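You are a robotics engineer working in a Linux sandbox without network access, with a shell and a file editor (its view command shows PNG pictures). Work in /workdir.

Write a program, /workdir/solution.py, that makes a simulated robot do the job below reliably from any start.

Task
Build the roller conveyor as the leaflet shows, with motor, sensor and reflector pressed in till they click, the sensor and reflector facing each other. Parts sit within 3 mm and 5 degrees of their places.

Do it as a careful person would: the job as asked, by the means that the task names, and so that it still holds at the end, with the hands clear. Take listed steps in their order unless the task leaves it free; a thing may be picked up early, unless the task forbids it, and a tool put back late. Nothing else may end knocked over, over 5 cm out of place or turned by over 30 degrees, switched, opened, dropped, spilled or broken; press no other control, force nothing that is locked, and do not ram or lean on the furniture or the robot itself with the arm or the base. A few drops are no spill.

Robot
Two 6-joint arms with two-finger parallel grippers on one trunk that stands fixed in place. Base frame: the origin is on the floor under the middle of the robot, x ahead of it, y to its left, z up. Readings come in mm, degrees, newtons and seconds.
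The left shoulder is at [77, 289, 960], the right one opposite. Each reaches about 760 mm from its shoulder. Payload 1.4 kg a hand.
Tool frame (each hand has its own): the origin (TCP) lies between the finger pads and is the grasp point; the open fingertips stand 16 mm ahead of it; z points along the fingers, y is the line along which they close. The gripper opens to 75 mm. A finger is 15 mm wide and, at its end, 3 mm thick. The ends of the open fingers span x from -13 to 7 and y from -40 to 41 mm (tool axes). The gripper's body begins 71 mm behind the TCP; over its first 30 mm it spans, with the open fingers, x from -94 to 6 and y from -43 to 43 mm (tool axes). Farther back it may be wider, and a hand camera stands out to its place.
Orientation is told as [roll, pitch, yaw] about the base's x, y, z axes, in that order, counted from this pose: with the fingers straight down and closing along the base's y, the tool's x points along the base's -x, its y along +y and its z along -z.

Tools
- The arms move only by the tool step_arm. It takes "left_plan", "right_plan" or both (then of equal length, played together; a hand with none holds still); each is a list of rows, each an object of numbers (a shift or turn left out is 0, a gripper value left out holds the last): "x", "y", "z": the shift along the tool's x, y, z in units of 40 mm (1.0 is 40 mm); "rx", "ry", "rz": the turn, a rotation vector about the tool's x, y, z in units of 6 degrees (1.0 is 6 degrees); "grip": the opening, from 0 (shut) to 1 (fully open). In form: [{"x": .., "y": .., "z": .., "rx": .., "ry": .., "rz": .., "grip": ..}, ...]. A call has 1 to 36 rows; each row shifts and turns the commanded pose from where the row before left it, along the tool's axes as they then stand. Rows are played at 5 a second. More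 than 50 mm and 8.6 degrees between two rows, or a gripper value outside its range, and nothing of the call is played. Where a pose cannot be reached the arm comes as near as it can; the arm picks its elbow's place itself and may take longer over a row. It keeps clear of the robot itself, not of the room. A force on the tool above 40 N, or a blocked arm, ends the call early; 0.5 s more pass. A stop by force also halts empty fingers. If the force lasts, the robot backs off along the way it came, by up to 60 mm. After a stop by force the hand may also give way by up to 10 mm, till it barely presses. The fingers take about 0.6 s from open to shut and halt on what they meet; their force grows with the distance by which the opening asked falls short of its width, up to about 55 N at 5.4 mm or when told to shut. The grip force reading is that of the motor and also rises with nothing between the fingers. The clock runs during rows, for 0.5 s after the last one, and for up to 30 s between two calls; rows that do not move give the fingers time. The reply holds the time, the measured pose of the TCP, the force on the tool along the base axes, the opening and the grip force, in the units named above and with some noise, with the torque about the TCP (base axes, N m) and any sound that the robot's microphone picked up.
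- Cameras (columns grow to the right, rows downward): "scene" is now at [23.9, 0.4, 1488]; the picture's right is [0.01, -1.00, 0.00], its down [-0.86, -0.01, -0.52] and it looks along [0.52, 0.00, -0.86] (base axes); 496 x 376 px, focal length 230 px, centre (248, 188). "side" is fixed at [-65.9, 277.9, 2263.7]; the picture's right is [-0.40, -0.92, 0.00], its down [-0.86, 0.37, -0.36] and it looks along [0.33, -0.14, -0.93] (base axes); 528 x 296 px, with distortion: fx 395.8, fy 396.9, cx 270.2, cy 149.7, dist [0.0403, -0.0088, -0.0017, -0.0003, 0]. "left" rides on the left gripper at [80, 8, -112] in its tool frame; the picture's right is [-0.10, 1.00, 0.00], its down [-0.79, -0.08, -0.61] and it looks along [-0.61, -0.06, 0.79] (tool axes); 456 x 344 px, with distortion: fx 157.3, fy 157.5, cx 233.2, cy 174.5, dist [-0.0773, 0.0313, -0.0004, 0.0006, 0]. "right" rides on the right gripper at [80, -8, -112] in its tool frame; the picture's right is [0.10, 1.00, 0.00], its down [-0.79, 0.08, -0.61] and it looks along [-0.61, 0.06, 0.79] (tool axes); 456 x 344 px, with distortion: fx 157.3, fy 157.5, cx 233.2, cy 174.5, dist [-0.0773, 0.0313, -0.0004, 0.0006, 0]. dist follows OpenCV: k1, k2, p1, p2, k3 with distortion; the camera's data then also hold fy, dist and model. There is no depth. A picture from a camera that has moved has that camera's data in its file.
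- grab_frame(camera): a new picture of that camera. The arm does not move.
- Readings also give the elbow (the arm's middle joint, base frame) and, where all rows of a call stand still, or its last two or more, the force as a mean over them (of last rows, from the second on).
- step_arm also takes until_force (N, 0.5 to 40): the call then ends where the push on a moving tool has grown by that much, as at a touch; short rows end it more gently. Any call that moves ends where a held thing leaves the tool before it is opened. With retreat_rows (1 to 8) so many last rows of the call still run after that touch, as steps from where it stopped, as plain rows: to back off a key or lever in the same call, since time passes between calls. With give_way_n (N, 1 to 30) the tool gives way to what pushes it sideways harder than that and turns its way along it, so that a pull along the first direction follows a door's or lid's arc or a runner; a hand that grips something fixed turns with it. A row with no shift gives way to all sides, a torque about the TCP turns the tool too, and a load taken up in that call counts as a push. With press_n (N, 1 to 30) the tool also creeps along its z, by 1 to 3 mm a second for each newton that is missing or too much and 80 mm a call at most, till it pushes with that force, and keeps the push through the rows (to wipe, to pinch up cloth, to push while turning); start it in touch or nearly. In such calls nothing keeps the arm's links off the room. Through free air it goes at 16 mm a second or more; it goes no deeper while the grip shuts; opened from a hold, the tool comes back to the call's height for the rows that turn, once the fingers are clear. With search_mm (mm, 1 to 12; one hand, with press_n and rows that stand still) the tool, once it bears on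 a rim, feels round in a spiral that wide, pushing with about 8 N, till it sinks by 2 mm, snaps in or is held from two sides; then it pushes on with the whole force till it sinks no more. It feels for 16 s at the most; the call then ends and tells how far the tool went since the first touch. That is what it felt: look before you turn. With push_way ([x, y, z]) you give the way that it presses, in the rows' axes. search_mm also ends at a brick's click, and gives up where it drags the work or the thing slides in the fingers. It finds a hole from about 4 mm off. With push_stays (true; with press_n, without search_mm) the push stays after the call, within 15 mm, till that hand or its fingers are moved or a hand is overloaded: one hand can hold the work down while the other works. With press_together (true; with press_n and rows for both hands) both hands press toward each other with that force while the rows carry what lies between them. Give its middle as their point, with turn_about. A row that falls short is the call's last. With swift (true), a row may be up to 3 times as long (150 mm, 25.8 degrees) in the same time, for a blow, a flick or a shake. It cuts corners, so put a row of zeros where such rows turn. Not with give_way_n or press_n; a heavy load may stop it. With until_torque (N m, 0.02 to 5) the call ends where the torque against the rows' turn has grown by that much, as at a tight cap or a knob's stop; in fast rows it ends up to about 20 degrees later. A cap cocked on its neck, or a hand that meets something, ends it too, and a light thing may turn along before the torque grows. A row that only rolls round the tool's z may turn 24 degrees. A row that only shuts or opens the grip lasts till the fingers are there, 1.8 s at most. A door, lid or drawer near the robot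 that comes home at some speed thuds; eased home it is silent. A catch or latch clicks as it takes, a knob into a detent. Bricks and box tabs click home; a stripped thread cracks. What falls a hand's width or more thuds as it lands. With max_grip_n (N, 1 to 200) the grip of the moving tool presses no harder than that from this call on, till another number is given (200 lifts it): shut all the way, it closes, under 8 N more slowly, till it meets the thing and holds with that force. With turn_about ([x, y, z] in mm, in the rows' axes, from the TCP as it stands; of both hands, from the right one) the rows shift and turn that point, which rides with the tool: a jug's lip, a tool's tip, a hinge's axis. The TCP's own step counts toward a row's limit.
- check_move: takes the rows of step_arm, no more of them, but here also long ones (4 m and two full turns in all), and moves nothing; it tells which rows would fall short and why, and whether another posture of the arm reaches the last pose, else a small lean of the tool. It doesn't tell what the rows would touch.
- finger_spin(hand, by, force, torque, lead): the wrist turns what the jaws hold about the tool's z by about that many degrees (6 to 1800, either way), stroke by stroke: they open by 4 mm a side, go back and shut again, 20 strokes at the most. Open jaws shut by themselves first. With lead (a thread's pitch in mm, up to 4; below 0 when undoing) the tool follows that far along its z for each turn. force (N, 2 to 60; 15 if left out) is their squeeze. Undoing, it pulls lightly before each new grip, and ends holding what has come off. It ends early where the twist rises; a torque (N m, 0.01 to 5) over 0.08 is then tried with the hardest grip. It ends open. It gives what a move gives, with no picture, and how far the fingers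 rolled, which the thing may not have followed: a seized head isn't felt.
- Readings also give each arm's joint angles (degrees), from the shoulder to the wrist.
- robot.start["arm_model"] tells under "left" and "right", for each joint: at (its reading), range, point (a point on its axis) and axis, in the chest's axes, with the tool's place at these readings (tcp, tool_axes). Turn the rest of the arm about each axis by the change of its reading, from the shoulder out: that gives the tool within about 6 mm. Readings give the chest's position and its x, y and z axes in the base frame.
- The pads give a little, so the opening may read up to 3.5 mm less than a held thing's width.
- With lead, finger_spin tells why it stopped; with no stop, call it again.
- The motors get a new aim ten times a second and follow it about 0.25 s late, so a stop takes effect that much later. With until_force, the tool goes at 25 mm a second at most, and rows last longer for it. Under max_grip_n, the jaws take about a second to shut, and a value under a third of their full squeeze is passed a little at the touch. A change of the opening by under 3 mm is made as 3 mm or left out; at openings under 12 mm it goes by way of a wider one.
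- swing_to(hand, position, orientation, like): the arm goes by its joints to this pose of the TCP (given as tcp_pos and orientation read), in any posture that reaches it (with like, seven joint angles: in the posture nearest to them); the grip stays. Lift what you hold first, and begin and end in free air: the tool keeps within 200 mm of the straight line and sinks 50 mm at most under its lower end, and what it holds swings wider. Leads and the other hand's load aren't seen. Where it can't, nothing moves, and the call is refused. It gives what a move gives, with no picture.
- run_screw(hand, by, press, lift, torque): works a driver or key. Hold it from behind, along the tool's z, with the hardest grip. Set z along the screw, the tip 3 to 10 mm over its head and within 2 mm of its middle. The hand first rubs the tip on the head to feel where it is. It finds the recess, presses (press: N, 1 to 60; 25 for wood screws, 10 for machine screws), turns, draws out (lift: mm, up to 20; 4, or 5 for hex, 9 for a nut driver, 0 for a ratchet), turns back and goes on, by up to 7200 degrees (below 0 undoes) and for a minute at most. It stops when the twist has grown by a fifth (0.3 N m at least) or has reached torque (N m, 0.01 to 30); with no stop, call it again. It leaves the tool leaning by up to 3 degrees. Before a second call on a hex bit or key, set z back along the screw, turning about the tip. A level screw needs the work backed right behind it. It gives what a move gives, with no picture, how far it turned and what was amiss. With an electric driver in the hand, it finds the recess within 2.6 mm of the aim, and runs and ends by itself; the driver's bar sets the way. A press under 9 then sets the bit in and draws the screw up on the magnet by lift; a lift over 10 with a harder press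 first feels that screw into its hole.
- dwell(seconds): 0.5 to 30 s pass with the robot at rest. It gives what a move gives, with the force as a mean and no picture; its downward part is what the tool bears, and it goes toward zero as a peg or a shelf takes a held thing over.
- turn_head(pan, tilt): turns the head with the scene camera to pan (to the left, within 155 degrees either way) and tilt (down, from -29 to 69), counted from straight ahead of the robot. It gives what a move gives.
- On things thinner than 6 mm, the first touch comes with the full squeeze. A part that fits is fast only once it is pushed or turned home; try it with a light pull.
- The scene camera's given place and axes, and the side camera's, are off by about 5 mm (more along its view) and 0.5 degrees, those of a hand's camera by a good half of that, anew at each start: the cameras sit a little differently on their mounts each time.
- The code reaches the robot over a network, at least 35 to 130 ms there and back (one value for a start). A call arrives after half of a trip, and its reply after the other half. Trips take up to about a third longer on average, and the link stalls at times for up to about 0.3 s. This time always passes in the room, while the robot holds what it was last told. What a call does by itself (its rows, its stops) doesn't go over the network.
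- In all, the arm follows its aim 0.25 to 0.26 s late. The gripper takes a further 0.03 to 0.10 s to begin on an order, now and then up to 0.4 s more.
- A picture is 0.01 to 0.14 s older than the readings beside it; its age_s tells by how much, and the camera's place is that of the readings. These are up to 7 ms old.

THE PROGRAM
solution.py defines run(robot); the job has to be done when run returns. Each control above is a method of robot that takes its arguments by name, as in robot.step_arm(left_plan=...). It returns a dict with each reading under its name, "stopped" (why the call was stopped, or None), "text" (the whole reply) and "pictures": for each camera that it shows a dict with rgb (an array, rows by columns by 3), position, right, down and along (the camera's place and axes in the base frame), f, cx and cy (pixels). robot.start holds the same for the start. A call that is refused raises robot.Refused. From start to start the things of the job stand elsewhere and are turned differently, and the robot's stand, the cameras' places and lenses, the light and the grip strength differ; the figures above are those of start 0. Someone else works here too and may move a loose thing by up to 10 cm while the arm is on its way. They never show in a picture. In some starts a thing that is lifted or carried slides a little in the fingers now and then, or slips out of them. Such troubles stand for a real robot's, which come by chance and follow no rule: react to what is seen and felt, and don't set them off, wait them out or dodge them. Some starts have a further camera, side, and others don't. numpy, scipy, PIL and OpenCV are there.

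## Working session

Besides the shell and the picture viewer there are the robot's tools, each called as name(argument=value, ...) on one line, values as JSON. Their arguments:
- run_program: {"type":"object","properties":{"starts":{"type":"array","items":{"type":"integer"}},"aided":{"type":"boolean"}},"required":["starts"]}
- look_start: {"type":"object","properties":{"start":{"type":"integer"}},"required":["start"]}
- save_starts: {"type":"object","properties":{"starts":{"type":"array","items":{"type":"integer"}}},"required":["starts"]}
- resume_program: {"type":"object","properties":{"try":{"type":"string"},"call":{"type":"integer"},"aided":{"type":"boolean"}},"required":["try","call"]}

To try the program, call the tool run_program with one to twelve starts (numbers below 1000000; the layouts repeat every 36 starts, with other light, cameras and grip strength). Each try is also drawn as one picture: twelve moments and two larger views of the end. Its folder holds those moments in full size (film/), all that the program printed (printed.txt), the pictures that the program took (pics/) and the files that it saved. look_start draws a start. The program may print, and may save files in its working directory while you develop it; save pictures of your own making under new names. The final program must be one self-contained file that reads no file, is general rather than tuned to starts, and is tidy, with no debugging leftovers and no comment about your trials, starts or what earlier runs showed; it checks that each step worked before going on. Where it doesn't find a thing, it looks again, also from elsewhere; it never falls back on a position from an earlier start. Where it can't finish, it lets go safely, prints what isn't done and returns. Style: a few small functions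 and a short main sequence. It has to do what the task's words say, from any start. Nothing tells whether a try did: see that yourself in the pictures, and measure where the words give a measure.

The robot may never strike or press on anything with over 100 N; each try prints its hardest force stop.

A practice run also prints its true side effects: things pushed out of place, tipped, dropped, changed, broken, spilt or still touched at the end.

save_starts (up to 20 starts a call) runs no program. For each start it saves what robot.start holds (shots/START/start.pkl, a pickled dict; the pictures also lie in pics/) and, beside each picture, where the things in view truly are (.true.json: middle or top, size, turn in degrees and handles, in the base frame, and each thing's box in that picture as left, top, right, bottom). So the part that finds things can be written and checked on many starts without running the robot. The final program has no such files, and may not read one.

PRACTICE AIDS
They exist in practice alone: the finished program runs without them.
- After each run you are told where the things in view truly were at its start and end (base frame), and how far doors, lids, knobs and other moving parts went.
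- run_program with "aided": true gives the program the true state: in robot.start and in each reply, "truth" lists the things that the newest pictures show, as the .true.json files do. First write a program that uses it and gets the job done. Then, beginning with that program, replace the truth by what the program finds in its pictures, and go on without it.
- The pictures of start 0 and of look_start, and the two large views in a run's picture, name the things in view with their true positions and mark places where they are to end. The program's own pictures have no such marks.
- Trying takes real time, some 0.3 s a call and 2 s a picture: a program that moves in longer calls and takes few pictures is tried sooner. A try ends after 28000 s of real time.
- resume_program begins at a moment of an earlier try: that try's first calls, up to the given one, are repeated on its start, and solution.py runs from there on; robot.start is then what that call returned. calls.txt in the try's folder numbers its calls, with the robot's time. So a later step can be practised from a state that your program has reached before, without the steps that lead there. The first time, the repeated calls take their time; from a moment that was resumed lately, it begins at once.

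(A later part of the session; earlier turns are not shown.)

View /workdir/view/a.png

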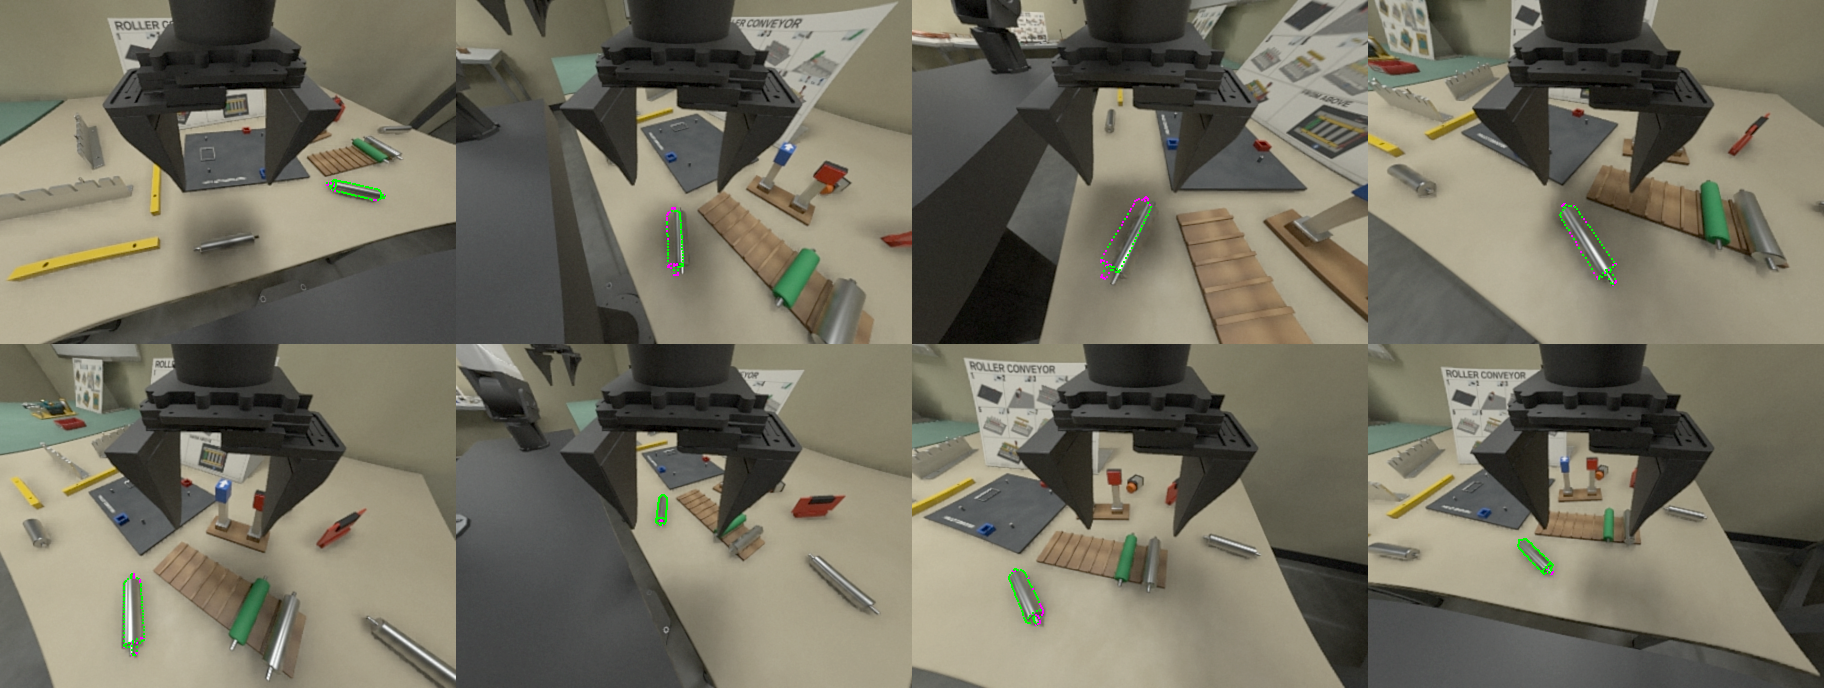

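```bash
cd /workdir; ls; cat solution.py; wc -l src/*.py
```

```text
dev
pics
runs
shots
solution.py
src
start0
view
import sys; sys.path.insert(0,'/workdir/dev')
def run(robot):
    from harness import job
    job(robot,upto=1,troubles=3)
    69 src/p1_base.py
   174 src/p2_arm.py
   284 src/p3_shapes.py
   222 src/p4_plan.py
   142 src/p5_vision.py
   299 src/p6_hand.py
   261 src/p7_find.py
   232 src/p8_cell.py
   656 src/p9_work.py
  2339 total
```

```bash
cd /workdir; cat src/p7_find.py
```

```text
# ---------------------------------------------------------------- finding things on the table

COLOURS = {      # lightness and its spread, redness and greenness (all as against the table's), and how telling it is
    'table': (0, 0.1, 0, 0, 0), 'paper': (0.05, 0.2, -0.05, -0.01, 1), 'steel': (-0.4, 0.4, -0.04, -0.008, 0.5),
    'slate': (-0.7, 0.2, -0.09, -0.02, 3), 'black': (-1.4, 0.4, -0.05, -0.015, 0.8), 'wood': (-0.45, 0.3, 0.11, -0.01, 1),
    'yellow': (-0.35, 0.45, 0.28, 0.09, 1), 'red': (-0.9, 0.45, 0.35, -0.15, 1.5), 'orange': (-0.7, 0.45, 0.39, -0.07, 1.5),
    'green': (-0.7, 0.4, -0.14, 0.22, 3), 'blue': (-0.7, 0.45, -0.32, -0.09, 1.5), 'hole': (-1.4, 1, 0, 0, 0)}
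HOLDERS = CRADLE, STAND
WORK_AREA = np.array([(150, -620), (800, 680)])


def grid(area, step, z):
    x, y = np.meshgrid(*[np.arange(low, high, step) for low, high in area.T], indexing='ij')
    return np.dstack([x, y, 0 * x + z])


def table_colour(views):
    points = grid(WORK_AREA + [(80, 150), (-200, -150)], 20, TABLE).reshape(-1, 3)
    return np.median(np.concatenate([sample(v.rgb, v.pixels(points[unhidden(v, points, [])])) for v in views]), 0)


def likeness(rgb, colour):
    """How like a colour these pixels are, from 0 to 1; they are given in units of the table's colour."""
    light, spread, redness, greenness, _ = COLOURS[colour]
    r, g, b = np.moveaxis(rgb, -1, 0)
    total, hue = r + g + b + 0.15, complex(redness, greenness)
    off = ((r - b + 1j * (g - (r + b) / 2)) / total - hue) * np.exp(-1j * np.angle(hue))
    along, across = off.real / (0.014 + 0.3 * abs(hue)), off.imag / (0.012 + 0.07 * abs(hue))
    return np.exp(-0.5 * (((np.log(total / 3.15) - light) / spread) ** 2 + along ** 2 + across ** 2))


def balance(view, table):
    """Give a view its colours in units of the table's, with broad light and shade evened out."""
    rgb = np.float32(view.rgb / table)
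    grey = rgb.mean(2) + 1e-3
    bare = likeness(rgb / grey[..., None], 'table') * view.mask * np.minimum(grey, 1) ** 4
    shade = cv2.blur(bare * grey + 0.01, (41, 41)) / cv2.blur(bare + 0.01, (41, 41))
    view.tones = rgb / shade[..., None]


def evidence(view, pixels, feature):
    """For a colour: 1 where it shows, -1 on bare ground, else 0. For 'edge': the doubled direction of slopes."""
    if feature == 'edge':
        dx, dy = np.gradient(np.log(sample(view.light, pixels) @ np.ones(3, np.float32) + 12))
        return (dx + 1j * dy) ** 2 / (dx * dx + dy * dy + 0.01)
    rgb, grounds = sample(view.tones, pixels), view.grounds + ['wood'] * (feature == 'yellow')
    return np.log((likeness(rgb, feature) + 0.05) / (sum(likeness(rgb, ground) for ground in grounds) + 0.05)) / 3


def table_rim(view, known=None):
    """Points all round the table's top. The strip that the mount hides from the head is added from later views."""
    points = grid(WORK_AREA + [(-50, -150), (250, 150)], 6, TABLE)
    pixels = view.pixels(points)
    bare = np.uint8(likeness(sample(view.tones, pixels), 'table') > 0.03) & sample(view.mask, pixels, cv2.INTER_NEAREST)
    _, labels, stats, _ = cv2.connectedComponentsWithStats(cv2.erode(bare, np.ones((3, 3))))
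    top = points[labels == 1 + np.r_[stats[1:, 4], 0].argmax()]
    if known is not None:
        top = np.r_[known[::20], top[(top[:, 0] < 230) & (known[:, 1].min() < top[:, 1]) & (top[:, 1] < known[:, 1].max())]]
    hull = cv2.convexHull(np.float32(top[:, :2]))[:, 0]
    rim = np.linspace(hull, np.roll(hull, -1, 0), 20, axis=1).reshape(-1, 2)
    return np.c_[rim, np.full(len(rim), TABLE)]


def rivals(kind, things):
    """The things with which this kind cannot share a place: parts may lie on the wooden holders."""
    return [t for t in things if t.kind not in HOLDERS or kind in HOLDERS]


def unexplained(view, rim, things):
    """A mask of the pixels on the table that none of these things accounts for. The leaflet accounts for no red or blue."""
    mask = cv2.fillPoly(0 * view.mask, [np.int32(view.pixels(rim))], 1) & view.mask
    vivid = mask & (likeness(view.tones, 'blue') + likeness(view.tones, 'red') > 0.1)
    for thing in sorted(things, key=lambda t: t.kind is not LEAFLET):
        for solid in thing.kind.shape.solids:
            points = apply(thing.pose, solid.corners)
            if thing.kind in (LEAFLET, MOUNT, BED):
                points = np.linspace(points[:, None], points[None], 12).reshape(-1, 3)
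            points = points[apply(inv(view.pose), points)[:, 2] > 10]
            if len(points):
                view.outline(points, mask, grow=1)
        mask |= vivid * (thing.kind is LEAFLET)
    return mask


def probes(shape, rest):
    """Rows of a point, the feature to look for there, and its weight."""
    def some(rows, count):
        return rows[np.random.default_rng(0).permutation(len(rows))[:count]]

    rows, shares = [], {c: COLOURS[c][4] for c in shape.colours if COLOURS[c][4]}
    for colour, share in shares.items():
        points = some(shape.patches[shape.colours == colour, :3], 48 // len(shares))
        rows += [(point, colour, share / sum(shares.values()) / len(points)) for point in apply(rest, points)]
    edges = np.c_[apply(rest, shape.points), shape.tangents @ rest[:3, :3].T]
    edges = some(edges[np.abs(edges[:, 5]) < np.abs(edges[:, 5]).min() + 0.3], 50)
    return rows + [(e[:3], 'edge', -complex(e[3], -e[4]) ** 2 * 1.2 / len(edges)) for e in edges]


def layer(views, masks, points, feature):
    """A map of the views' mean evidence for a feature on a level grid of points."""
    total, count = 0, 1
    for view, mask in zip(views, masks):
        pixels = view.pixels(points)
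        count += sample(view.mask, pixels, cv2.INTER_NEAREST)
        total += sample(mask, pixels, cv2.INTER_NEAREST) * evidence(view, pixels, feature)
    return np.complex64(total / count)


def proposals(views, masks, kind, rests, area):
    """Try a kind of thing in each of these poses, turned and shifted all over an area. Yield distinct poses, the likeliest first."""
    radius, span = kind.shape.radius, 40 if kind is LEAFLET else 90 if kind.half_turn else 180
    step = max(4, radius / 28)
    margin = int(norm(kind.shape.corners, axis=1).max() / step) + 3
    spots, wide = grid(area, step, TABLE), grid(area + np.array([[-margin], [margin + 1]]) * step, step, TABLE)
    maps, found, chosen = functools.cache(lambda z, feature: layer(views, masks, wide + [0, 0, z + 3], feature)), [], []
    for rest in rests:
        points, features, weights = (np.array(column) for column in zip(*probes(kind.shape, rest)))
        layers = [maps(z, feature) for z, feature in zip(np.round(points[:, 2] / (1.5 * step)) * 1.5 * step, features)]
        for yaw in np.arange(-span, span, min(12, 80 * step / radius)):
            cells = np.round(apply(turn('z', yaw), points)[:, :2] / step).astype(int) + margin
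            turned = np.complex64(weights * np.exp(-2j * np.radians(yaw) * (features == 'edge')))
            total = sum(values[i:i + spots.shape[0], j:j + spots.shape[1]] * weight
                        for (i, j), values, weight in zip(cells.tolist(), layers, turned)).real.copy()
            peaks = np.flatnonzero(total == cv2.dilate(total, np.ones((5, 5))))
            found += [(total.flat[i], spots.reshape(-1, 3)[i], yaw, rest) for i in peaks[np.argsort(-total.flat[peaks])[:4]]]
    for _, spot, yaw, rest in sorted(found, key=lambda f: -f[0]):
        pose = flat(*spot, yaw) @ rest
        if all(distance(kind, pose, other) > 3 * step + 0.15 * radius for other in chosen):
            chosen.append(pose)
            yield pose


def distance(kind, A, B):
    """How far the corners of a thing move between two poses."""
    corners = kind.shape.corners
    return min(norm(apply(A @ turn('z', 180 * half), corners) - apply(B, corners), axis=1).max()
               for half in {0, kind.half_turn})


def lies_on(plate, point):
    return plate.kind.shape.holds(apply(inv(plate.pose), point[None]) * [1, 1, 0] + [0, 0, -1 if plate.kind is BED else 1])[0]


def rested(kind, pose, things):
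    """The nearest pose in which a thing lies flat, on the table or on a wooden holder. On other things it may lie anyhow."""
    rest = min([*kind.rests, *kind.falls], key=lambda r: norm(r[2, :3] - pose[2, :3]))
    level = flat(0, 0, 0, yaw_of(pose @ inv(rest))) @ rest
    middle = apply(pose, kind.shape.middle[None])
    under = {t.kind for t in things if t.kind in (BED, *HOLDERS) and lies_on(t, middle[0])}
    level = shift(*(middle - apply(level, kind.shape.middle[None]))[0, :2], TABLE + 8 * bool(under)) @ level
    propped = distance(kind, pose, level) > 10 and clearance(moved(pose, kind.balls), things, 0) < 6
    return pose if BED in under or propped else level


def shown_patches(view, thing, others):
    """The pixels of the patches on a thing's faces, and how large each one shows."""
    patches = thing.kind.shape.patches
    points, normals = apply(thing.pose, patches[:, :3]), patches[:, 3:6] @ thing.pose[:3, :3].T
    areas = np.maximum(((view.pose[:3, 3] - points) * normals).sum(1), 0) * patches[:, 6]
    return view.pixels(points), areas * unhidden(view, points, [thing, *others]) + 1e-9


def colour_support(view, thing, others):
    """The mean evidence for a thing's colours where a view shows its faces."""
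    (pixels, areas), colours = shown_patches(view, thing, others), thing.kind.shape.colours
    if thing.kind in ROLLERS:
        body = areas * (np.abs(thing.kind.shape.patches[:, 0]) < 40)
        if body.sum() > 100 and (evidence(view, pixels, 'green') @ body > 0.19 * body.sum()) != (thing.kind is DRIVE_ROLLER):
            return -0.6
    support = {c: evidence(view, pixels[colours == c], c) @ areas[colours == c] / (areas[colours == c].sum() + 1)
               for c in np.unique(colours)}
    mean = np.average([0.35, *support.values()], weights=[0.7] + [COLOURS[colour][4] for colour in support]) - 0.35
    return max(mean, -0.15) if thing.kind is FRAME else mean      # a frame may mirror the table


def marking_support(view, thing, others):
    """How the red light from a thing's faces correlates with its marking."""
    if not thing.kind.marking:
        return 0
    (pixels, areas), colours = shown_patches(view, thing, others), thing.kind.shape.colours
    spread = np.cov(colours == thing.kind.marking[0], np.log(sample(view.light, pixels)[:, 0] + 2),
                    aweights=areas * np.isin(colours, thing.kind.marking))
    return spread[0, 1] / np.sqrt((spread[0, 0] + 0.002) * (spread[1, 1] + 0.05))


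def examine(view, kind, pose, others):
    """Fit a resting thing to a view from about this pose; return it with a score from about 0 to 2."""
    options = []
    for aside in (0, -7, 7) if kind is ROLLER else [0]:      # a steel roller's gleam is easily taken for its edge
        thing = Thing(kind, rested(kind, pose, others) @ shift(y=aside))
        found = fit([view], [thing], shift(*thing.middle), (6, 6, 1.5, 0.5, 0.5, 500 / kind.shape.radius), COARSE[2:8], others)
        thing.pose = found.motion @ thing.pose
        crowded = clearance(moved(thing.pose, kind.balls), rivals(kind, others), 0) < -6
        edges = visible_edges(view, [thing], others)
        shown = np.sqrt(edges.lengths @ edges.sizes / (kind.shape.lengths @ np.where(kind.shape.smooth, 0.1, 0.45)))
        options.append((thing, (found.quality + colour_support(view, thing, others)) * shown - crowded - 0.03 * bool(aside)))
    return max(options, key=lambda option: option[1])


def scan(view, kind, pose, others):
    """Examine a pose, and others along the thing's length, of which its long edges tell nothing."""
    shifts = [x for x in (0, -8, 8, -16, 16, -24, 24, -40, 40) if abs(x) < kind.shape.radius / 3]
    found = [examine(view, kind, pose @ shift(x), others) for x in shifts]
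    return found[np.argmax([score - 0.04 * bool(x) for (_, score), x in zip(found, shifts)])]


def judge(views, kind, pose, others):
    """Examine a pose in the three views that show it best."""
    points = apply(pose, kind.shape.points[::8])
    worth = np.array([unhidden(v, points, others).mean() * v.f[0] / norm(v.pose[:3, 3] - pose[:3, 3]) for v in views]) ** 2
    best = np.argsort(-worth)[:3]
    things, scores = zip(*[examine(views[i], kind, pose, others) for i in best])
    return things[np.argmax(scores * worth[best] ** 0.2)], np.average(scores, weights=worth[best] + 1e-9)


def find(views, kind, area, rim, others):
    """The best match for a kind of thing at rest within an area, and its score."""
    masks = [unexplained(view, rim, rivals(kind, others)) for view in views]
    poses = [*itertools.islice(proposals(views, masks, kind, kind.rests, area), 4),
             *[t.pose @ flat(x, 0, 8, 90) for t in others if t.kind is STAND and kind in POSTS for x in (-32.5, 32.5)]]
    best = max((judge(views, kind, pose, others) for pose in poses), key=lambda f: f[1])
    return max([best] + [judge(views, kind, best[0].pose @ twin, others) for twin in kind.twins[1:]], key=lambda f: f[1])


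def tumbles(kind, heights):
    """Poses in which a part may have come to lie after a fall, with its lowest point at one of these heights."""
    for rest in [*kind.rests, *kind.falls]:
        x, y, z = np.ptp(apply(rest, kind.shape.corners), axis=0) / 2
        slopes = [[np.degrees(np.arcsin(rise / half)) for rise in range(-36, 37, 12) if abs(rise) < 0.7 * half] for half in (x, max(y, z))]
        for pitch, roll, height in itertools.product(*slopes, heights):
            pose = turn('y', pitch) @ turn('x', roll) @ rest
            yield shift(z=height - apply(pose, kind.shape.corners)[:, 2].min()) @ pose


def find_fallen(views, kind, area, rim, others):
    """The best match for a part that may lie anyhow within an area, on or against other things, and its score."""
    bed = next(t for t in others if t.kind is BED)
    heights = (0, 11, 23, 35, 47, 59, 70) if norm(bed.middle[:2] - area.mean(0)) < 260 else (0, 8)
    masks = [unexplained(view, rim, [t for t in rivals(kind, others) if not t.fitted and t is not bed]) for view in views]
    poses = proposals(views, masks, kind, tumbles(kind, heights), area)
    found = [(None, 0)]
    for pose in itertools.islice((p for p in itertools.islice(poses, 200) if abs(clearance(moved(p, kind.balls), others)) < 8), 16):
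        thing = Thing(kind, pose)
        for blurs in (COARSE[:4], COARSE[3:7]):
            frame = thing.pose @ shift(*kind.shape.middle)
            thing.pose = fit(views, [thing], frame, (8, 8, 8, 0.1 if kind in ROLLERS else 8, 8, 8), blurs, others).motion @ thing.pose
        found.append((thing, judge(views, kind, thing.pose, others)[1] + np.mean([marking_support(v, thing, others) for v in views]) / 3))
    note('fallen', [f[1] for f in found])  #dbg
    return max(found, key=lambda f: f[1])


def orient(view, part, others):
    """Tell which way round a part lies, by this view and the earlier ones. Return whether that has changed."""
    twins = [scan(view, part.kind, part.pose @ twin, others) for twin in part.kind.twins]
    votes = part.votes + np.array([score + marking_support(view, thing, others) for thing, score in twins])
    note('twins', [t[1] for t in twins], [marking_support(view, t[0], others) for t in twins], list(votes))  #dbg
    best = votes.argmax()
    part.pose, part.votes = twins[best][0].pose if best else part.pose, np.roll(votes, -best)
    return best > 0
```

```bash
cd /workdir/dev; ./E <<'EOF'
sub(7,"- 0.03 * bool(aside)","- 0.08 * bool(aside)")
EOF
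cat ../src/p1_base.py ../src/p4_plan.py
```

```text
"""Build the roller conveyor of the leaflet with two arms and their hand cameras."""
import contextlib
import copy
import functools
import itertools
import re
from collections import namedtuple

import cv2
import numpy as np
from numpy.linalg import inv, norm

cv2.setNumThreads(1)

TABLE = 740.0
DOWN = np.diag([-1.0, 1.0, -1.0, 1.0])     # tool axes with the fingers straight down


class Trouble(Exception):
    """A step did not work."""


# ---------------------------------------------------------------- poses (4 x 4, mm and degrees)

def shift(x=0.0, y=0.0, z=0.0):
    x, y, z = np.broadcast_arrays(x, y, z)
    T = np.tile(np.eye(4), x.shape + (1, 1))
    T[..., :3, 3] = np.stack([x, y, z], -1)
    return T


def turn(axis, degrees):
    a = np.radians(degrees)
    i, j = ('xyz'.index(axis) + 1) % 3, ('xyz'.index(axis) + 2) % 3
    T = np.tile(np.eye(4), np.shape(a) + (1, 1))
    T[..., i, i] = T[..., j, j] = np.cos(a)
    T[..., j, i], T[..., i, j] = np.sin(a), -np.sin(a)
    return T


def flat(x, y, z, yaw):
    return shift(x, y, z) @ turn('z', yaw)


def twist(v):
    """The pose of a small motion: shift in mm, rotation vector in radians."""
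    T = shift(*v[:3])
    T[:3, :3] = cv2.Rodrigues(np.array(v[3:], float))[0]
    return T


def untwist(T):
    return np.r_[T[:3, 3], cv2.Rodrigues(np.ascontiguousarray(T[:3, :3]))[0].ravel()]


def apply(T, points):
    return points @ np.swapaxes(T[..., :3, :3], -1, -2) + T[..., None, :3, 3]


def yaw_of(T):
    return np.degrees(np.arctan2(T[..., 1, 0], T[..., 0, 0]))


def gap(A, B):
    """How far apart two poses are, in mm and in degrees."""
    d = untwist(inv(A) @ B)
    return norm(d[:3]), np.degrees(norm(d[3:]))


# ---------------------------------------------------------------- where a hand can go

Bulk = namedtuple('Bulk', 'bulk')
FINGER = [(14.5, -7, 3), (8, -12, 4.3), (0, -16, 5.7), (-11, -24, 7.7), (-23, -35, 12.5), (-36, -49, 18), (-48, -72, 23)]
SWEPT = 6.0                                      # room, in mm, that the bulky parts of an arm keep


def finger_balls(opening):
    """Balls [x, y, z, radius] that fill the fingers; FINGER holds their z, back edge and thickness."""
    balls = np.array([(x, side, z, thick / 2) for z, back, thick in FINGER for side in (-1, 1)
                      for x in np.linspace(back + thick / 2, 5.5 - thick / 2, int((5 - back) / max(thick, 7)) + 2)])
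    balls = np.tile(balls, np.shape(opening) + (1, 1))
    balls[..., 1] *= np.expand_dims(opening, -1) / 2 + balls[..., 3]
    return balls


BODY_BALLS = np.array([(x, y, z, 13) for x in range(-84, 0, 20) for y in (-32, -11, 11, 32) for z in (-68, -92)]
                      + [(80, 0, -112, 20), (55, 0, -120, 14), (30, 0, -120, 14), (-44, 0, -130, 45)], float)
BULKY = 7 + len(BODY_BALLS)                      # so many of an arm's balls are not its fingers'


def moved(T, balls):
    centres = apply(T, balls[..., :3])
    return np.concatenate([centres, np.broadcast_to(balls[..., 3:], centres.shape[:-1] + (1,))], -1)


def arm_balls(chain, q, opening):
    """Balls that fill the arm from the elbow to the fingertips."""
    F = chain.frames(q)
    links = [moved(F[..., 2, :, :], np.array([(x, 0, 60.0, 45) for x in range(60, 250, 45)])),
             moved(F[..., 4, :, :], np.array([(0, 0, 0.0, 42), (45, 0, 0, 38)])), moved(F[..., 6, :, :], BODY_BALLS)]
    links = np.concatenate(links, -2) + [0, 0, 0, SWEPT]
    return np.concatenate([links, moved(F[..., 6, :, :], finger_balls(opening))], -2)


def clearance(balls, things, floor=TABLE):
    """The least gap from each set of balls to the table and these things, if it is under 60 mm."""
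    P, r = balls[..., :3].reshape(-1, 3), balls[..., 3].ravel()
    gaps = np.minimum(P[:, 2] - floor - r, 60)
    for thing in things:
        local, bulk = apply(inv(thing.pose), P), thing.kind.bulk
        reach = (np.abs(bulk[:, :3]) + bulk[:, 3:6] + bulk[:, 6:]).max(0)
        near = np.flatnonzero((np.abs(local) - reach).max(1) - r < gaps)
        for box in bulk:
            d = np.abs(local[near] - box[:3]) - box[3:6]
            gaps[near] = np.minimum(gaps[near], norm(np.maximum(d, 0), axis=1) + np.minimum(d.max(1), 0) - box[6] - r[near])
    return gaps.reshape(balls.shape[:-1]).min(-1)


def screened(eyes, points, things):
    """The share of these points that the things' bulk hides from each eye."""
    hidden = np.zeros((len(eyes), len(points)), bool)
    for thing in things:
        a, b = apply(inv(thing.pose), eyes)[:, None], apply(inv(thing.pose), points)
        for box in thing.kind.bulk:
            t = np.array([(box[:3] + side * (box[3:6] + 0.8 * box[6]) - a) / (b - a + 1e-9) for side in (-1, 1)])
            hidden |= np.maximum(t.min(0).max(-1), 0) < np.minimum(t.max(0).min(-1), 0.98)
    return hidden.mean(1)


GUARDED = np.array([(91, 9, -122, 20, 0), (0, 18, -57, 24, 1), (-36, 0, -52, 53, 0), (-80, 21, -78, 37, 0), (-79, 4, -64, 38, 1),
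                    (-1, -4, 9, 25, 1), (1, 7, -29, 24, 1), (-52, 0, -125, 47, 0)], float)      # balls; some ride on a finger
KEEP_OUT = Thing(Bulk(np.array([(0, 0, 827, 147, 430, 27, 0)])), np.eye(4))
UPPER_ARM = Thing(Bulk(np.array([(0, 0, 132, 0, 0, 132, 40)])), np.eye(4))


def off_mount(arm, q, openings):
    """The gap from a hand to the robot's mount and its own upper arm, by the robot's reckoning. It refuses to close that."""
    balls = GUARDED[:, :4] + np.multiply.outer(np.outer(openings / 2, GUARDED[:, 4]), [0, 1, 0, 0])
    F = arm.model.frames(arm.as_read(q))
    balls = moved(F[..., 6, :, :], np.hstack([balls, balls * [1, -1, 1, 1]]))
    return np.minimum(clearance(balls, [KEEP_OUT], 0), clearance(moved(inv(F[..., 1, :, :]), balls), [UPPER_ARM], -np.inf))


def strain(chain, q):
    """Grows as joints come near their limits or the arm gets straight; infinite beyond."""
    low = np.maximum(chain.low + 5, [-100, -35, -66, -180, -70, -180])
    room = np.minimum(q - low, np.minimum(chain.high - 5, [100, 100, 80, 0, 70, 180]) - q)
    cost = np.maximum(1 - room / [18, 18, 21, 18, 18, 18], 0) ** 2 @ [4, 4, 24, 4, 4, 4] + (q[..., 5] / 120) ** 2 / 2
    return np.where((room > 0).all(-1), cost, np.inf)


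def effort(arm, poses, openings, things, safety=0.8, slope=0.62):
    """The cost of having the tool at these poses: strain, and nearness to things."""
    q = arm.chain.solve(poses).reshape(-1, 6)
    openings = np.broadcast_to(openings, poses.shape[:-2]).ravel()
    cost = strain(arm.chain, q)
    cost[np.abs(poses[..., 2, 1]).ravel() > slope] = np.inf      # one finger would be under the part
    reached = np.flatnonzero(np.isfinite(cost))
    shaky = [t for t in things if t.kind in (FRAME, STOP, *POSTS) and not t.fitted]
    for some in np.split(reached, range(500, len(reached), 500)):
        balls = arm_balls(arm.chain, q[some], openings[some])
        gaps = clearance(balls, things) - safety
        cost[some] += np.where(gaps > -3, 3 * np.maximum(1 - gaps / 4.2, 0) ** 2 - 12 * np.minimum(gaps, 0), np.inf)
        some, bulky = some[gaps > -3], balls[gaps > -3, :BULKY]
        way_down = np.hstack([bulky + [0, 0, height, 0] for height in (0, 30, 60)])
        cost[some] += 18 * np.maximum(1 - clearance(way_down, shaky, 0) / 22, 0) ** 2
        some = some[(bulky[..., 0] - bulky[..., 3]).min(1) < 230]
        way_down = arm.chain.solve(shift([0, 10, 20], 0, [0, 40, 80])[:, None] @ poses.reshape(-1, 4, 4)[some])
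        gaps = np.fmin.reduce(off_mount(arm, way_down, openings[some]))
        cost[some] += 14 * np.fmax(1 - gaps / 18, 0) ** 2 + 6 * np.fmax(7 - gaps, 0)
    return cost.reshape(poses.shape[:-2])


# ---------------------------------------------------------------- which grasp takes a part to its place

REGRASP, HAND_OVER = 6.0, 30.0                   # the costs of setting a part down again and of passing it to the other hand

Take = namedtuple('Take', 'cost arm grasp tool opening')


def opened(width, margin):
    return np.minimum(width + 2 * margin, 75)


def best_take(arms, part, after, things, slack=None):
    """The cheapest way to grasp the part, given what each arm and grasp will cost afterwards."""
    kind, best = part.kind, Take(np.inf, arms[0], 0, None, None)
    exact, fitted = part.pose @ kind.grips, [t for t in things if t.fitted and norm(t.middle - part.middle) < 250]
    pads = exact @ shift(z=PAD)
    about = flat(*pads[:, :3, 3].T, np.degrees(np.arctan2(pads[:, 0, 1], -pads[:, 1, 1])))
    drawbacks = kind.costs + 8 * screened((exact @ shift(80, 0, -112))[:, :3, 3], part.spots(), things)
    np.add.at(drawbacks, part.failed, 3)
    for lean, skew, extra in slack or kind.slack:
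        tools = about @ turn('z', skew) @ turn('x', lean) @ inv(about) @ exact
        for (arm, later), (margin, penalty) in itertools.product(zip(arms, after), ((10, 0), (5, 1))):
            cost = later + drawbacks + extra + penalty
            worth = np.flatnonzero(cost < best.cost)
            wide = opened(kind.widths[worth], margin + abs(skew) / 3 + abs(lean) / 5)
            cost = cost[worth] + effort(arm, tools[worth], wide, things + [part])
            for opening in np.linspace(wide, kind.widths[worth], 4)[1:]:
                cost[clearance(moved(tools[worth], finger_balls(opening)), fitted, 0) < -2] = np.inf
            if (cost < best.cost).any():
                i = cost.argmin()
                best = Take(cost[i], arm, worth[i], tools[worth[i]], wide[i])
    return best


def put_costs(arms, kind, places, things):
    """The cost of letting go at each of these poses of the part, by place, arm and grasp."""
    return np.stack([effort(arm, places[:, None] @ kind.grips, opened(kind.widths, 4), things) for arm in arms], 1)


def free_places(part, things, rim):
    """Poses in which the part could be set down: for each turn and each strip of the table, where there is most room."""
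    x, y = np.moveaxis(np.mgrid[250:601:25, -475:575:25], 0, -1).reshape(-1, 7, 6, 2).swapaxes(0, 1).reshape(7, -1, 2).T
    planes, balls, places = Solid('table', rim[::20, :2], 0, 1).planes[:-2], part.kind.balls, [np.zeros((0, 4, 4))]
    rests = [r for r in part.kind.rests if r[2, 2] > 0.9 or r[2, 2] > part.pose[2, 2] - 0.5 and norm(r[2, :3] - part.pose[2, :3]) < 1.7]
    for rest, yaw in itertools.product(rests, range(0, 360, 30)):
        poses = flat(x, y, TABLE, yaw) @ rest
        spread = moved(poses, balls[::len(balls) // 24])
        room = clearance(spread, things, 0)
        inside = (planes[:, 3] - apply(poses, balls[::len(balls) // 12, :3]) @ planes[:, :3].T).min((-1, -2))
        worth = np.where((room > 18) & (inside > 35), room + np.minimum(inside, 80) / 4 - np.hypot(x - 370, y) / 8, -np.inf)
        places.append(poses[worth.argmax(0), np.arange(7)][np.isfinite(worth.max(0))])
    return np.concatenate(places)


class Plan:
    """What it costs to bring a part to one of its seats, from each way of holding it."""

    def __init__(self, cell, part, seats, entry):
        self.arms, self.things, self.rim = cell.arms, cell.besides(part), cell.rim
        self.part, self.seats, self.entry = part, seats, entry
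        grips, openings = part.kind.grips, opened(part.kind.widths, 4)
        self.seated = np.array([self.seating(arm, grips, openings).min(0) for arm in self.arms])

    def seating(self, arm, tools, openings, safety=0.8):
        """The cost of putting the part in, by seat and grasp."""
        poses = self.seats[:, None] @ tools
        above = arm.chain.solve(shift(z=self.entry) @ poses)
        loose = 4 * (openings > 50)      # held by its ends, a part may roll in the fingers
        hidden = screened((poses @ arm.mount)[..., :3, 3].reshape(-1, 3), Thing(self.part.kind, self.seats[0]).spots(), self.things)
        blind = 30 * np.maximum(hidden.reshape(above.shape[:-1]) - 0.55, 0)
        return effort(arm, poses, openings, self.things, safety) + strain(arm.chain, above) / 2 + loose + blind

    def detours(self):
        """Poses for letting go over the table, the cost of going on from each, and the cost of that way by grasp."""
        kind, spots = self.part.kind, free_places(self.part, self.things, self.rim)
        again = put_costs(self.arms, kind, spots, self.things) + kind.costs + REGRASP
        places = np.concatenate([spots @ tip for tip, _ in kind.tips])
        extra = np.repeat([cost for _, cost in kind.tips], len(spots))
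        puts, held = put_costs(self.arms, kind, places, self.things), np.inf
        for _ in range(3):
            onward = np.tile((again + np.minimum(held, self.seated)).min((1, 2)), len(kind.tips)) + extra
            held = (puts + onward[:, None, None]).min(0, initial=np.inf)
        return places, onward, held

    def take(self, without=None):
        """The grasp to begin with: one that also suits a seat, or else one that leads there by way of the table."""
        things = [t for t in self.things if t is not without]
        take = best_take(self.arms, self.part, self.seated, things)
        if take.cost > REGRASP + 3:
            take = best_take(self.arms, self.part, np.minimum(self.seated, self.detours[2]), things)
        if take.tool is None and self.part.kind is MOTOR:
            take = best_take(self.arms, self.part, np.minimum(self.seated, self.detours[2]), things, GIVE_FAR)
        if take.cost > HAND_OVER and self.part.kind.falls and self.part.pose[2, 2] < 0.9:
            take = min(take, best_take(self.arms, self.part, (HAND_OVER, HAND_OVER), things), key=lambda t: t.cost)
        return take

    def meeting(self, arm):
        """A pose in the air in which the other hand can best take the part from this one, and its grasp."""
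        kind, other = self.part.kind, arm.partner
        x, y, z, yaw, roll = (v.ravel() for v in np.meshgrid((330, 420), (-90, 0, 90), (110, 170), range(0, 360, 20), (-55, -40, 40, 55)))
        poses = flat(x, y, TABLE + z, yaw) @ turn('x', roll)
        giving = effort(arm, poses @ inv(arm.hold), arm.width, self.things, 15, 0.85) + z / 60
        giving[clearance(moved(poses, kind.balls[::4]), self.things) < 25] = np.inf
        onward = np.minimum(self.seated, self.detours[2])[self.arms.index(other)] + kind.costs
        useful, best = np.flatnonzero(np.isfinite(onward)), (np.inf, None, None)
        for i in np.argsort(giving)[:60]:
            if giving[i] < best[0]:
                tools, body = poses[i] @ kind.grips[useful], arm.body([arm.chain.solve(poses[i] @ inv(arm.hold))])
                cost = giving[i] + onward[useful] + effort(other, tools, 50, self.things, 15, 0.85)
                cost += strain(other.chain, other.chain.solve(tools @ shift(z=-60)))
                for j in np.flatnonzero(cost < best[0]):
                    room = clearance(arm_balls(other.chain, other.chain.solve(tools[j]), 50), [body], 0)
                    best = min(best, (cost[j] + 40 * (1 - room / 60) ** 2, i, useful[j]))
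        note('meeting', best[0])  #dbg
        if np.isinf(best[0]):
            raise Trouble(f'no way to pass the {kind.name} to the other hand')
        return poses[best[1]], best[2]
```

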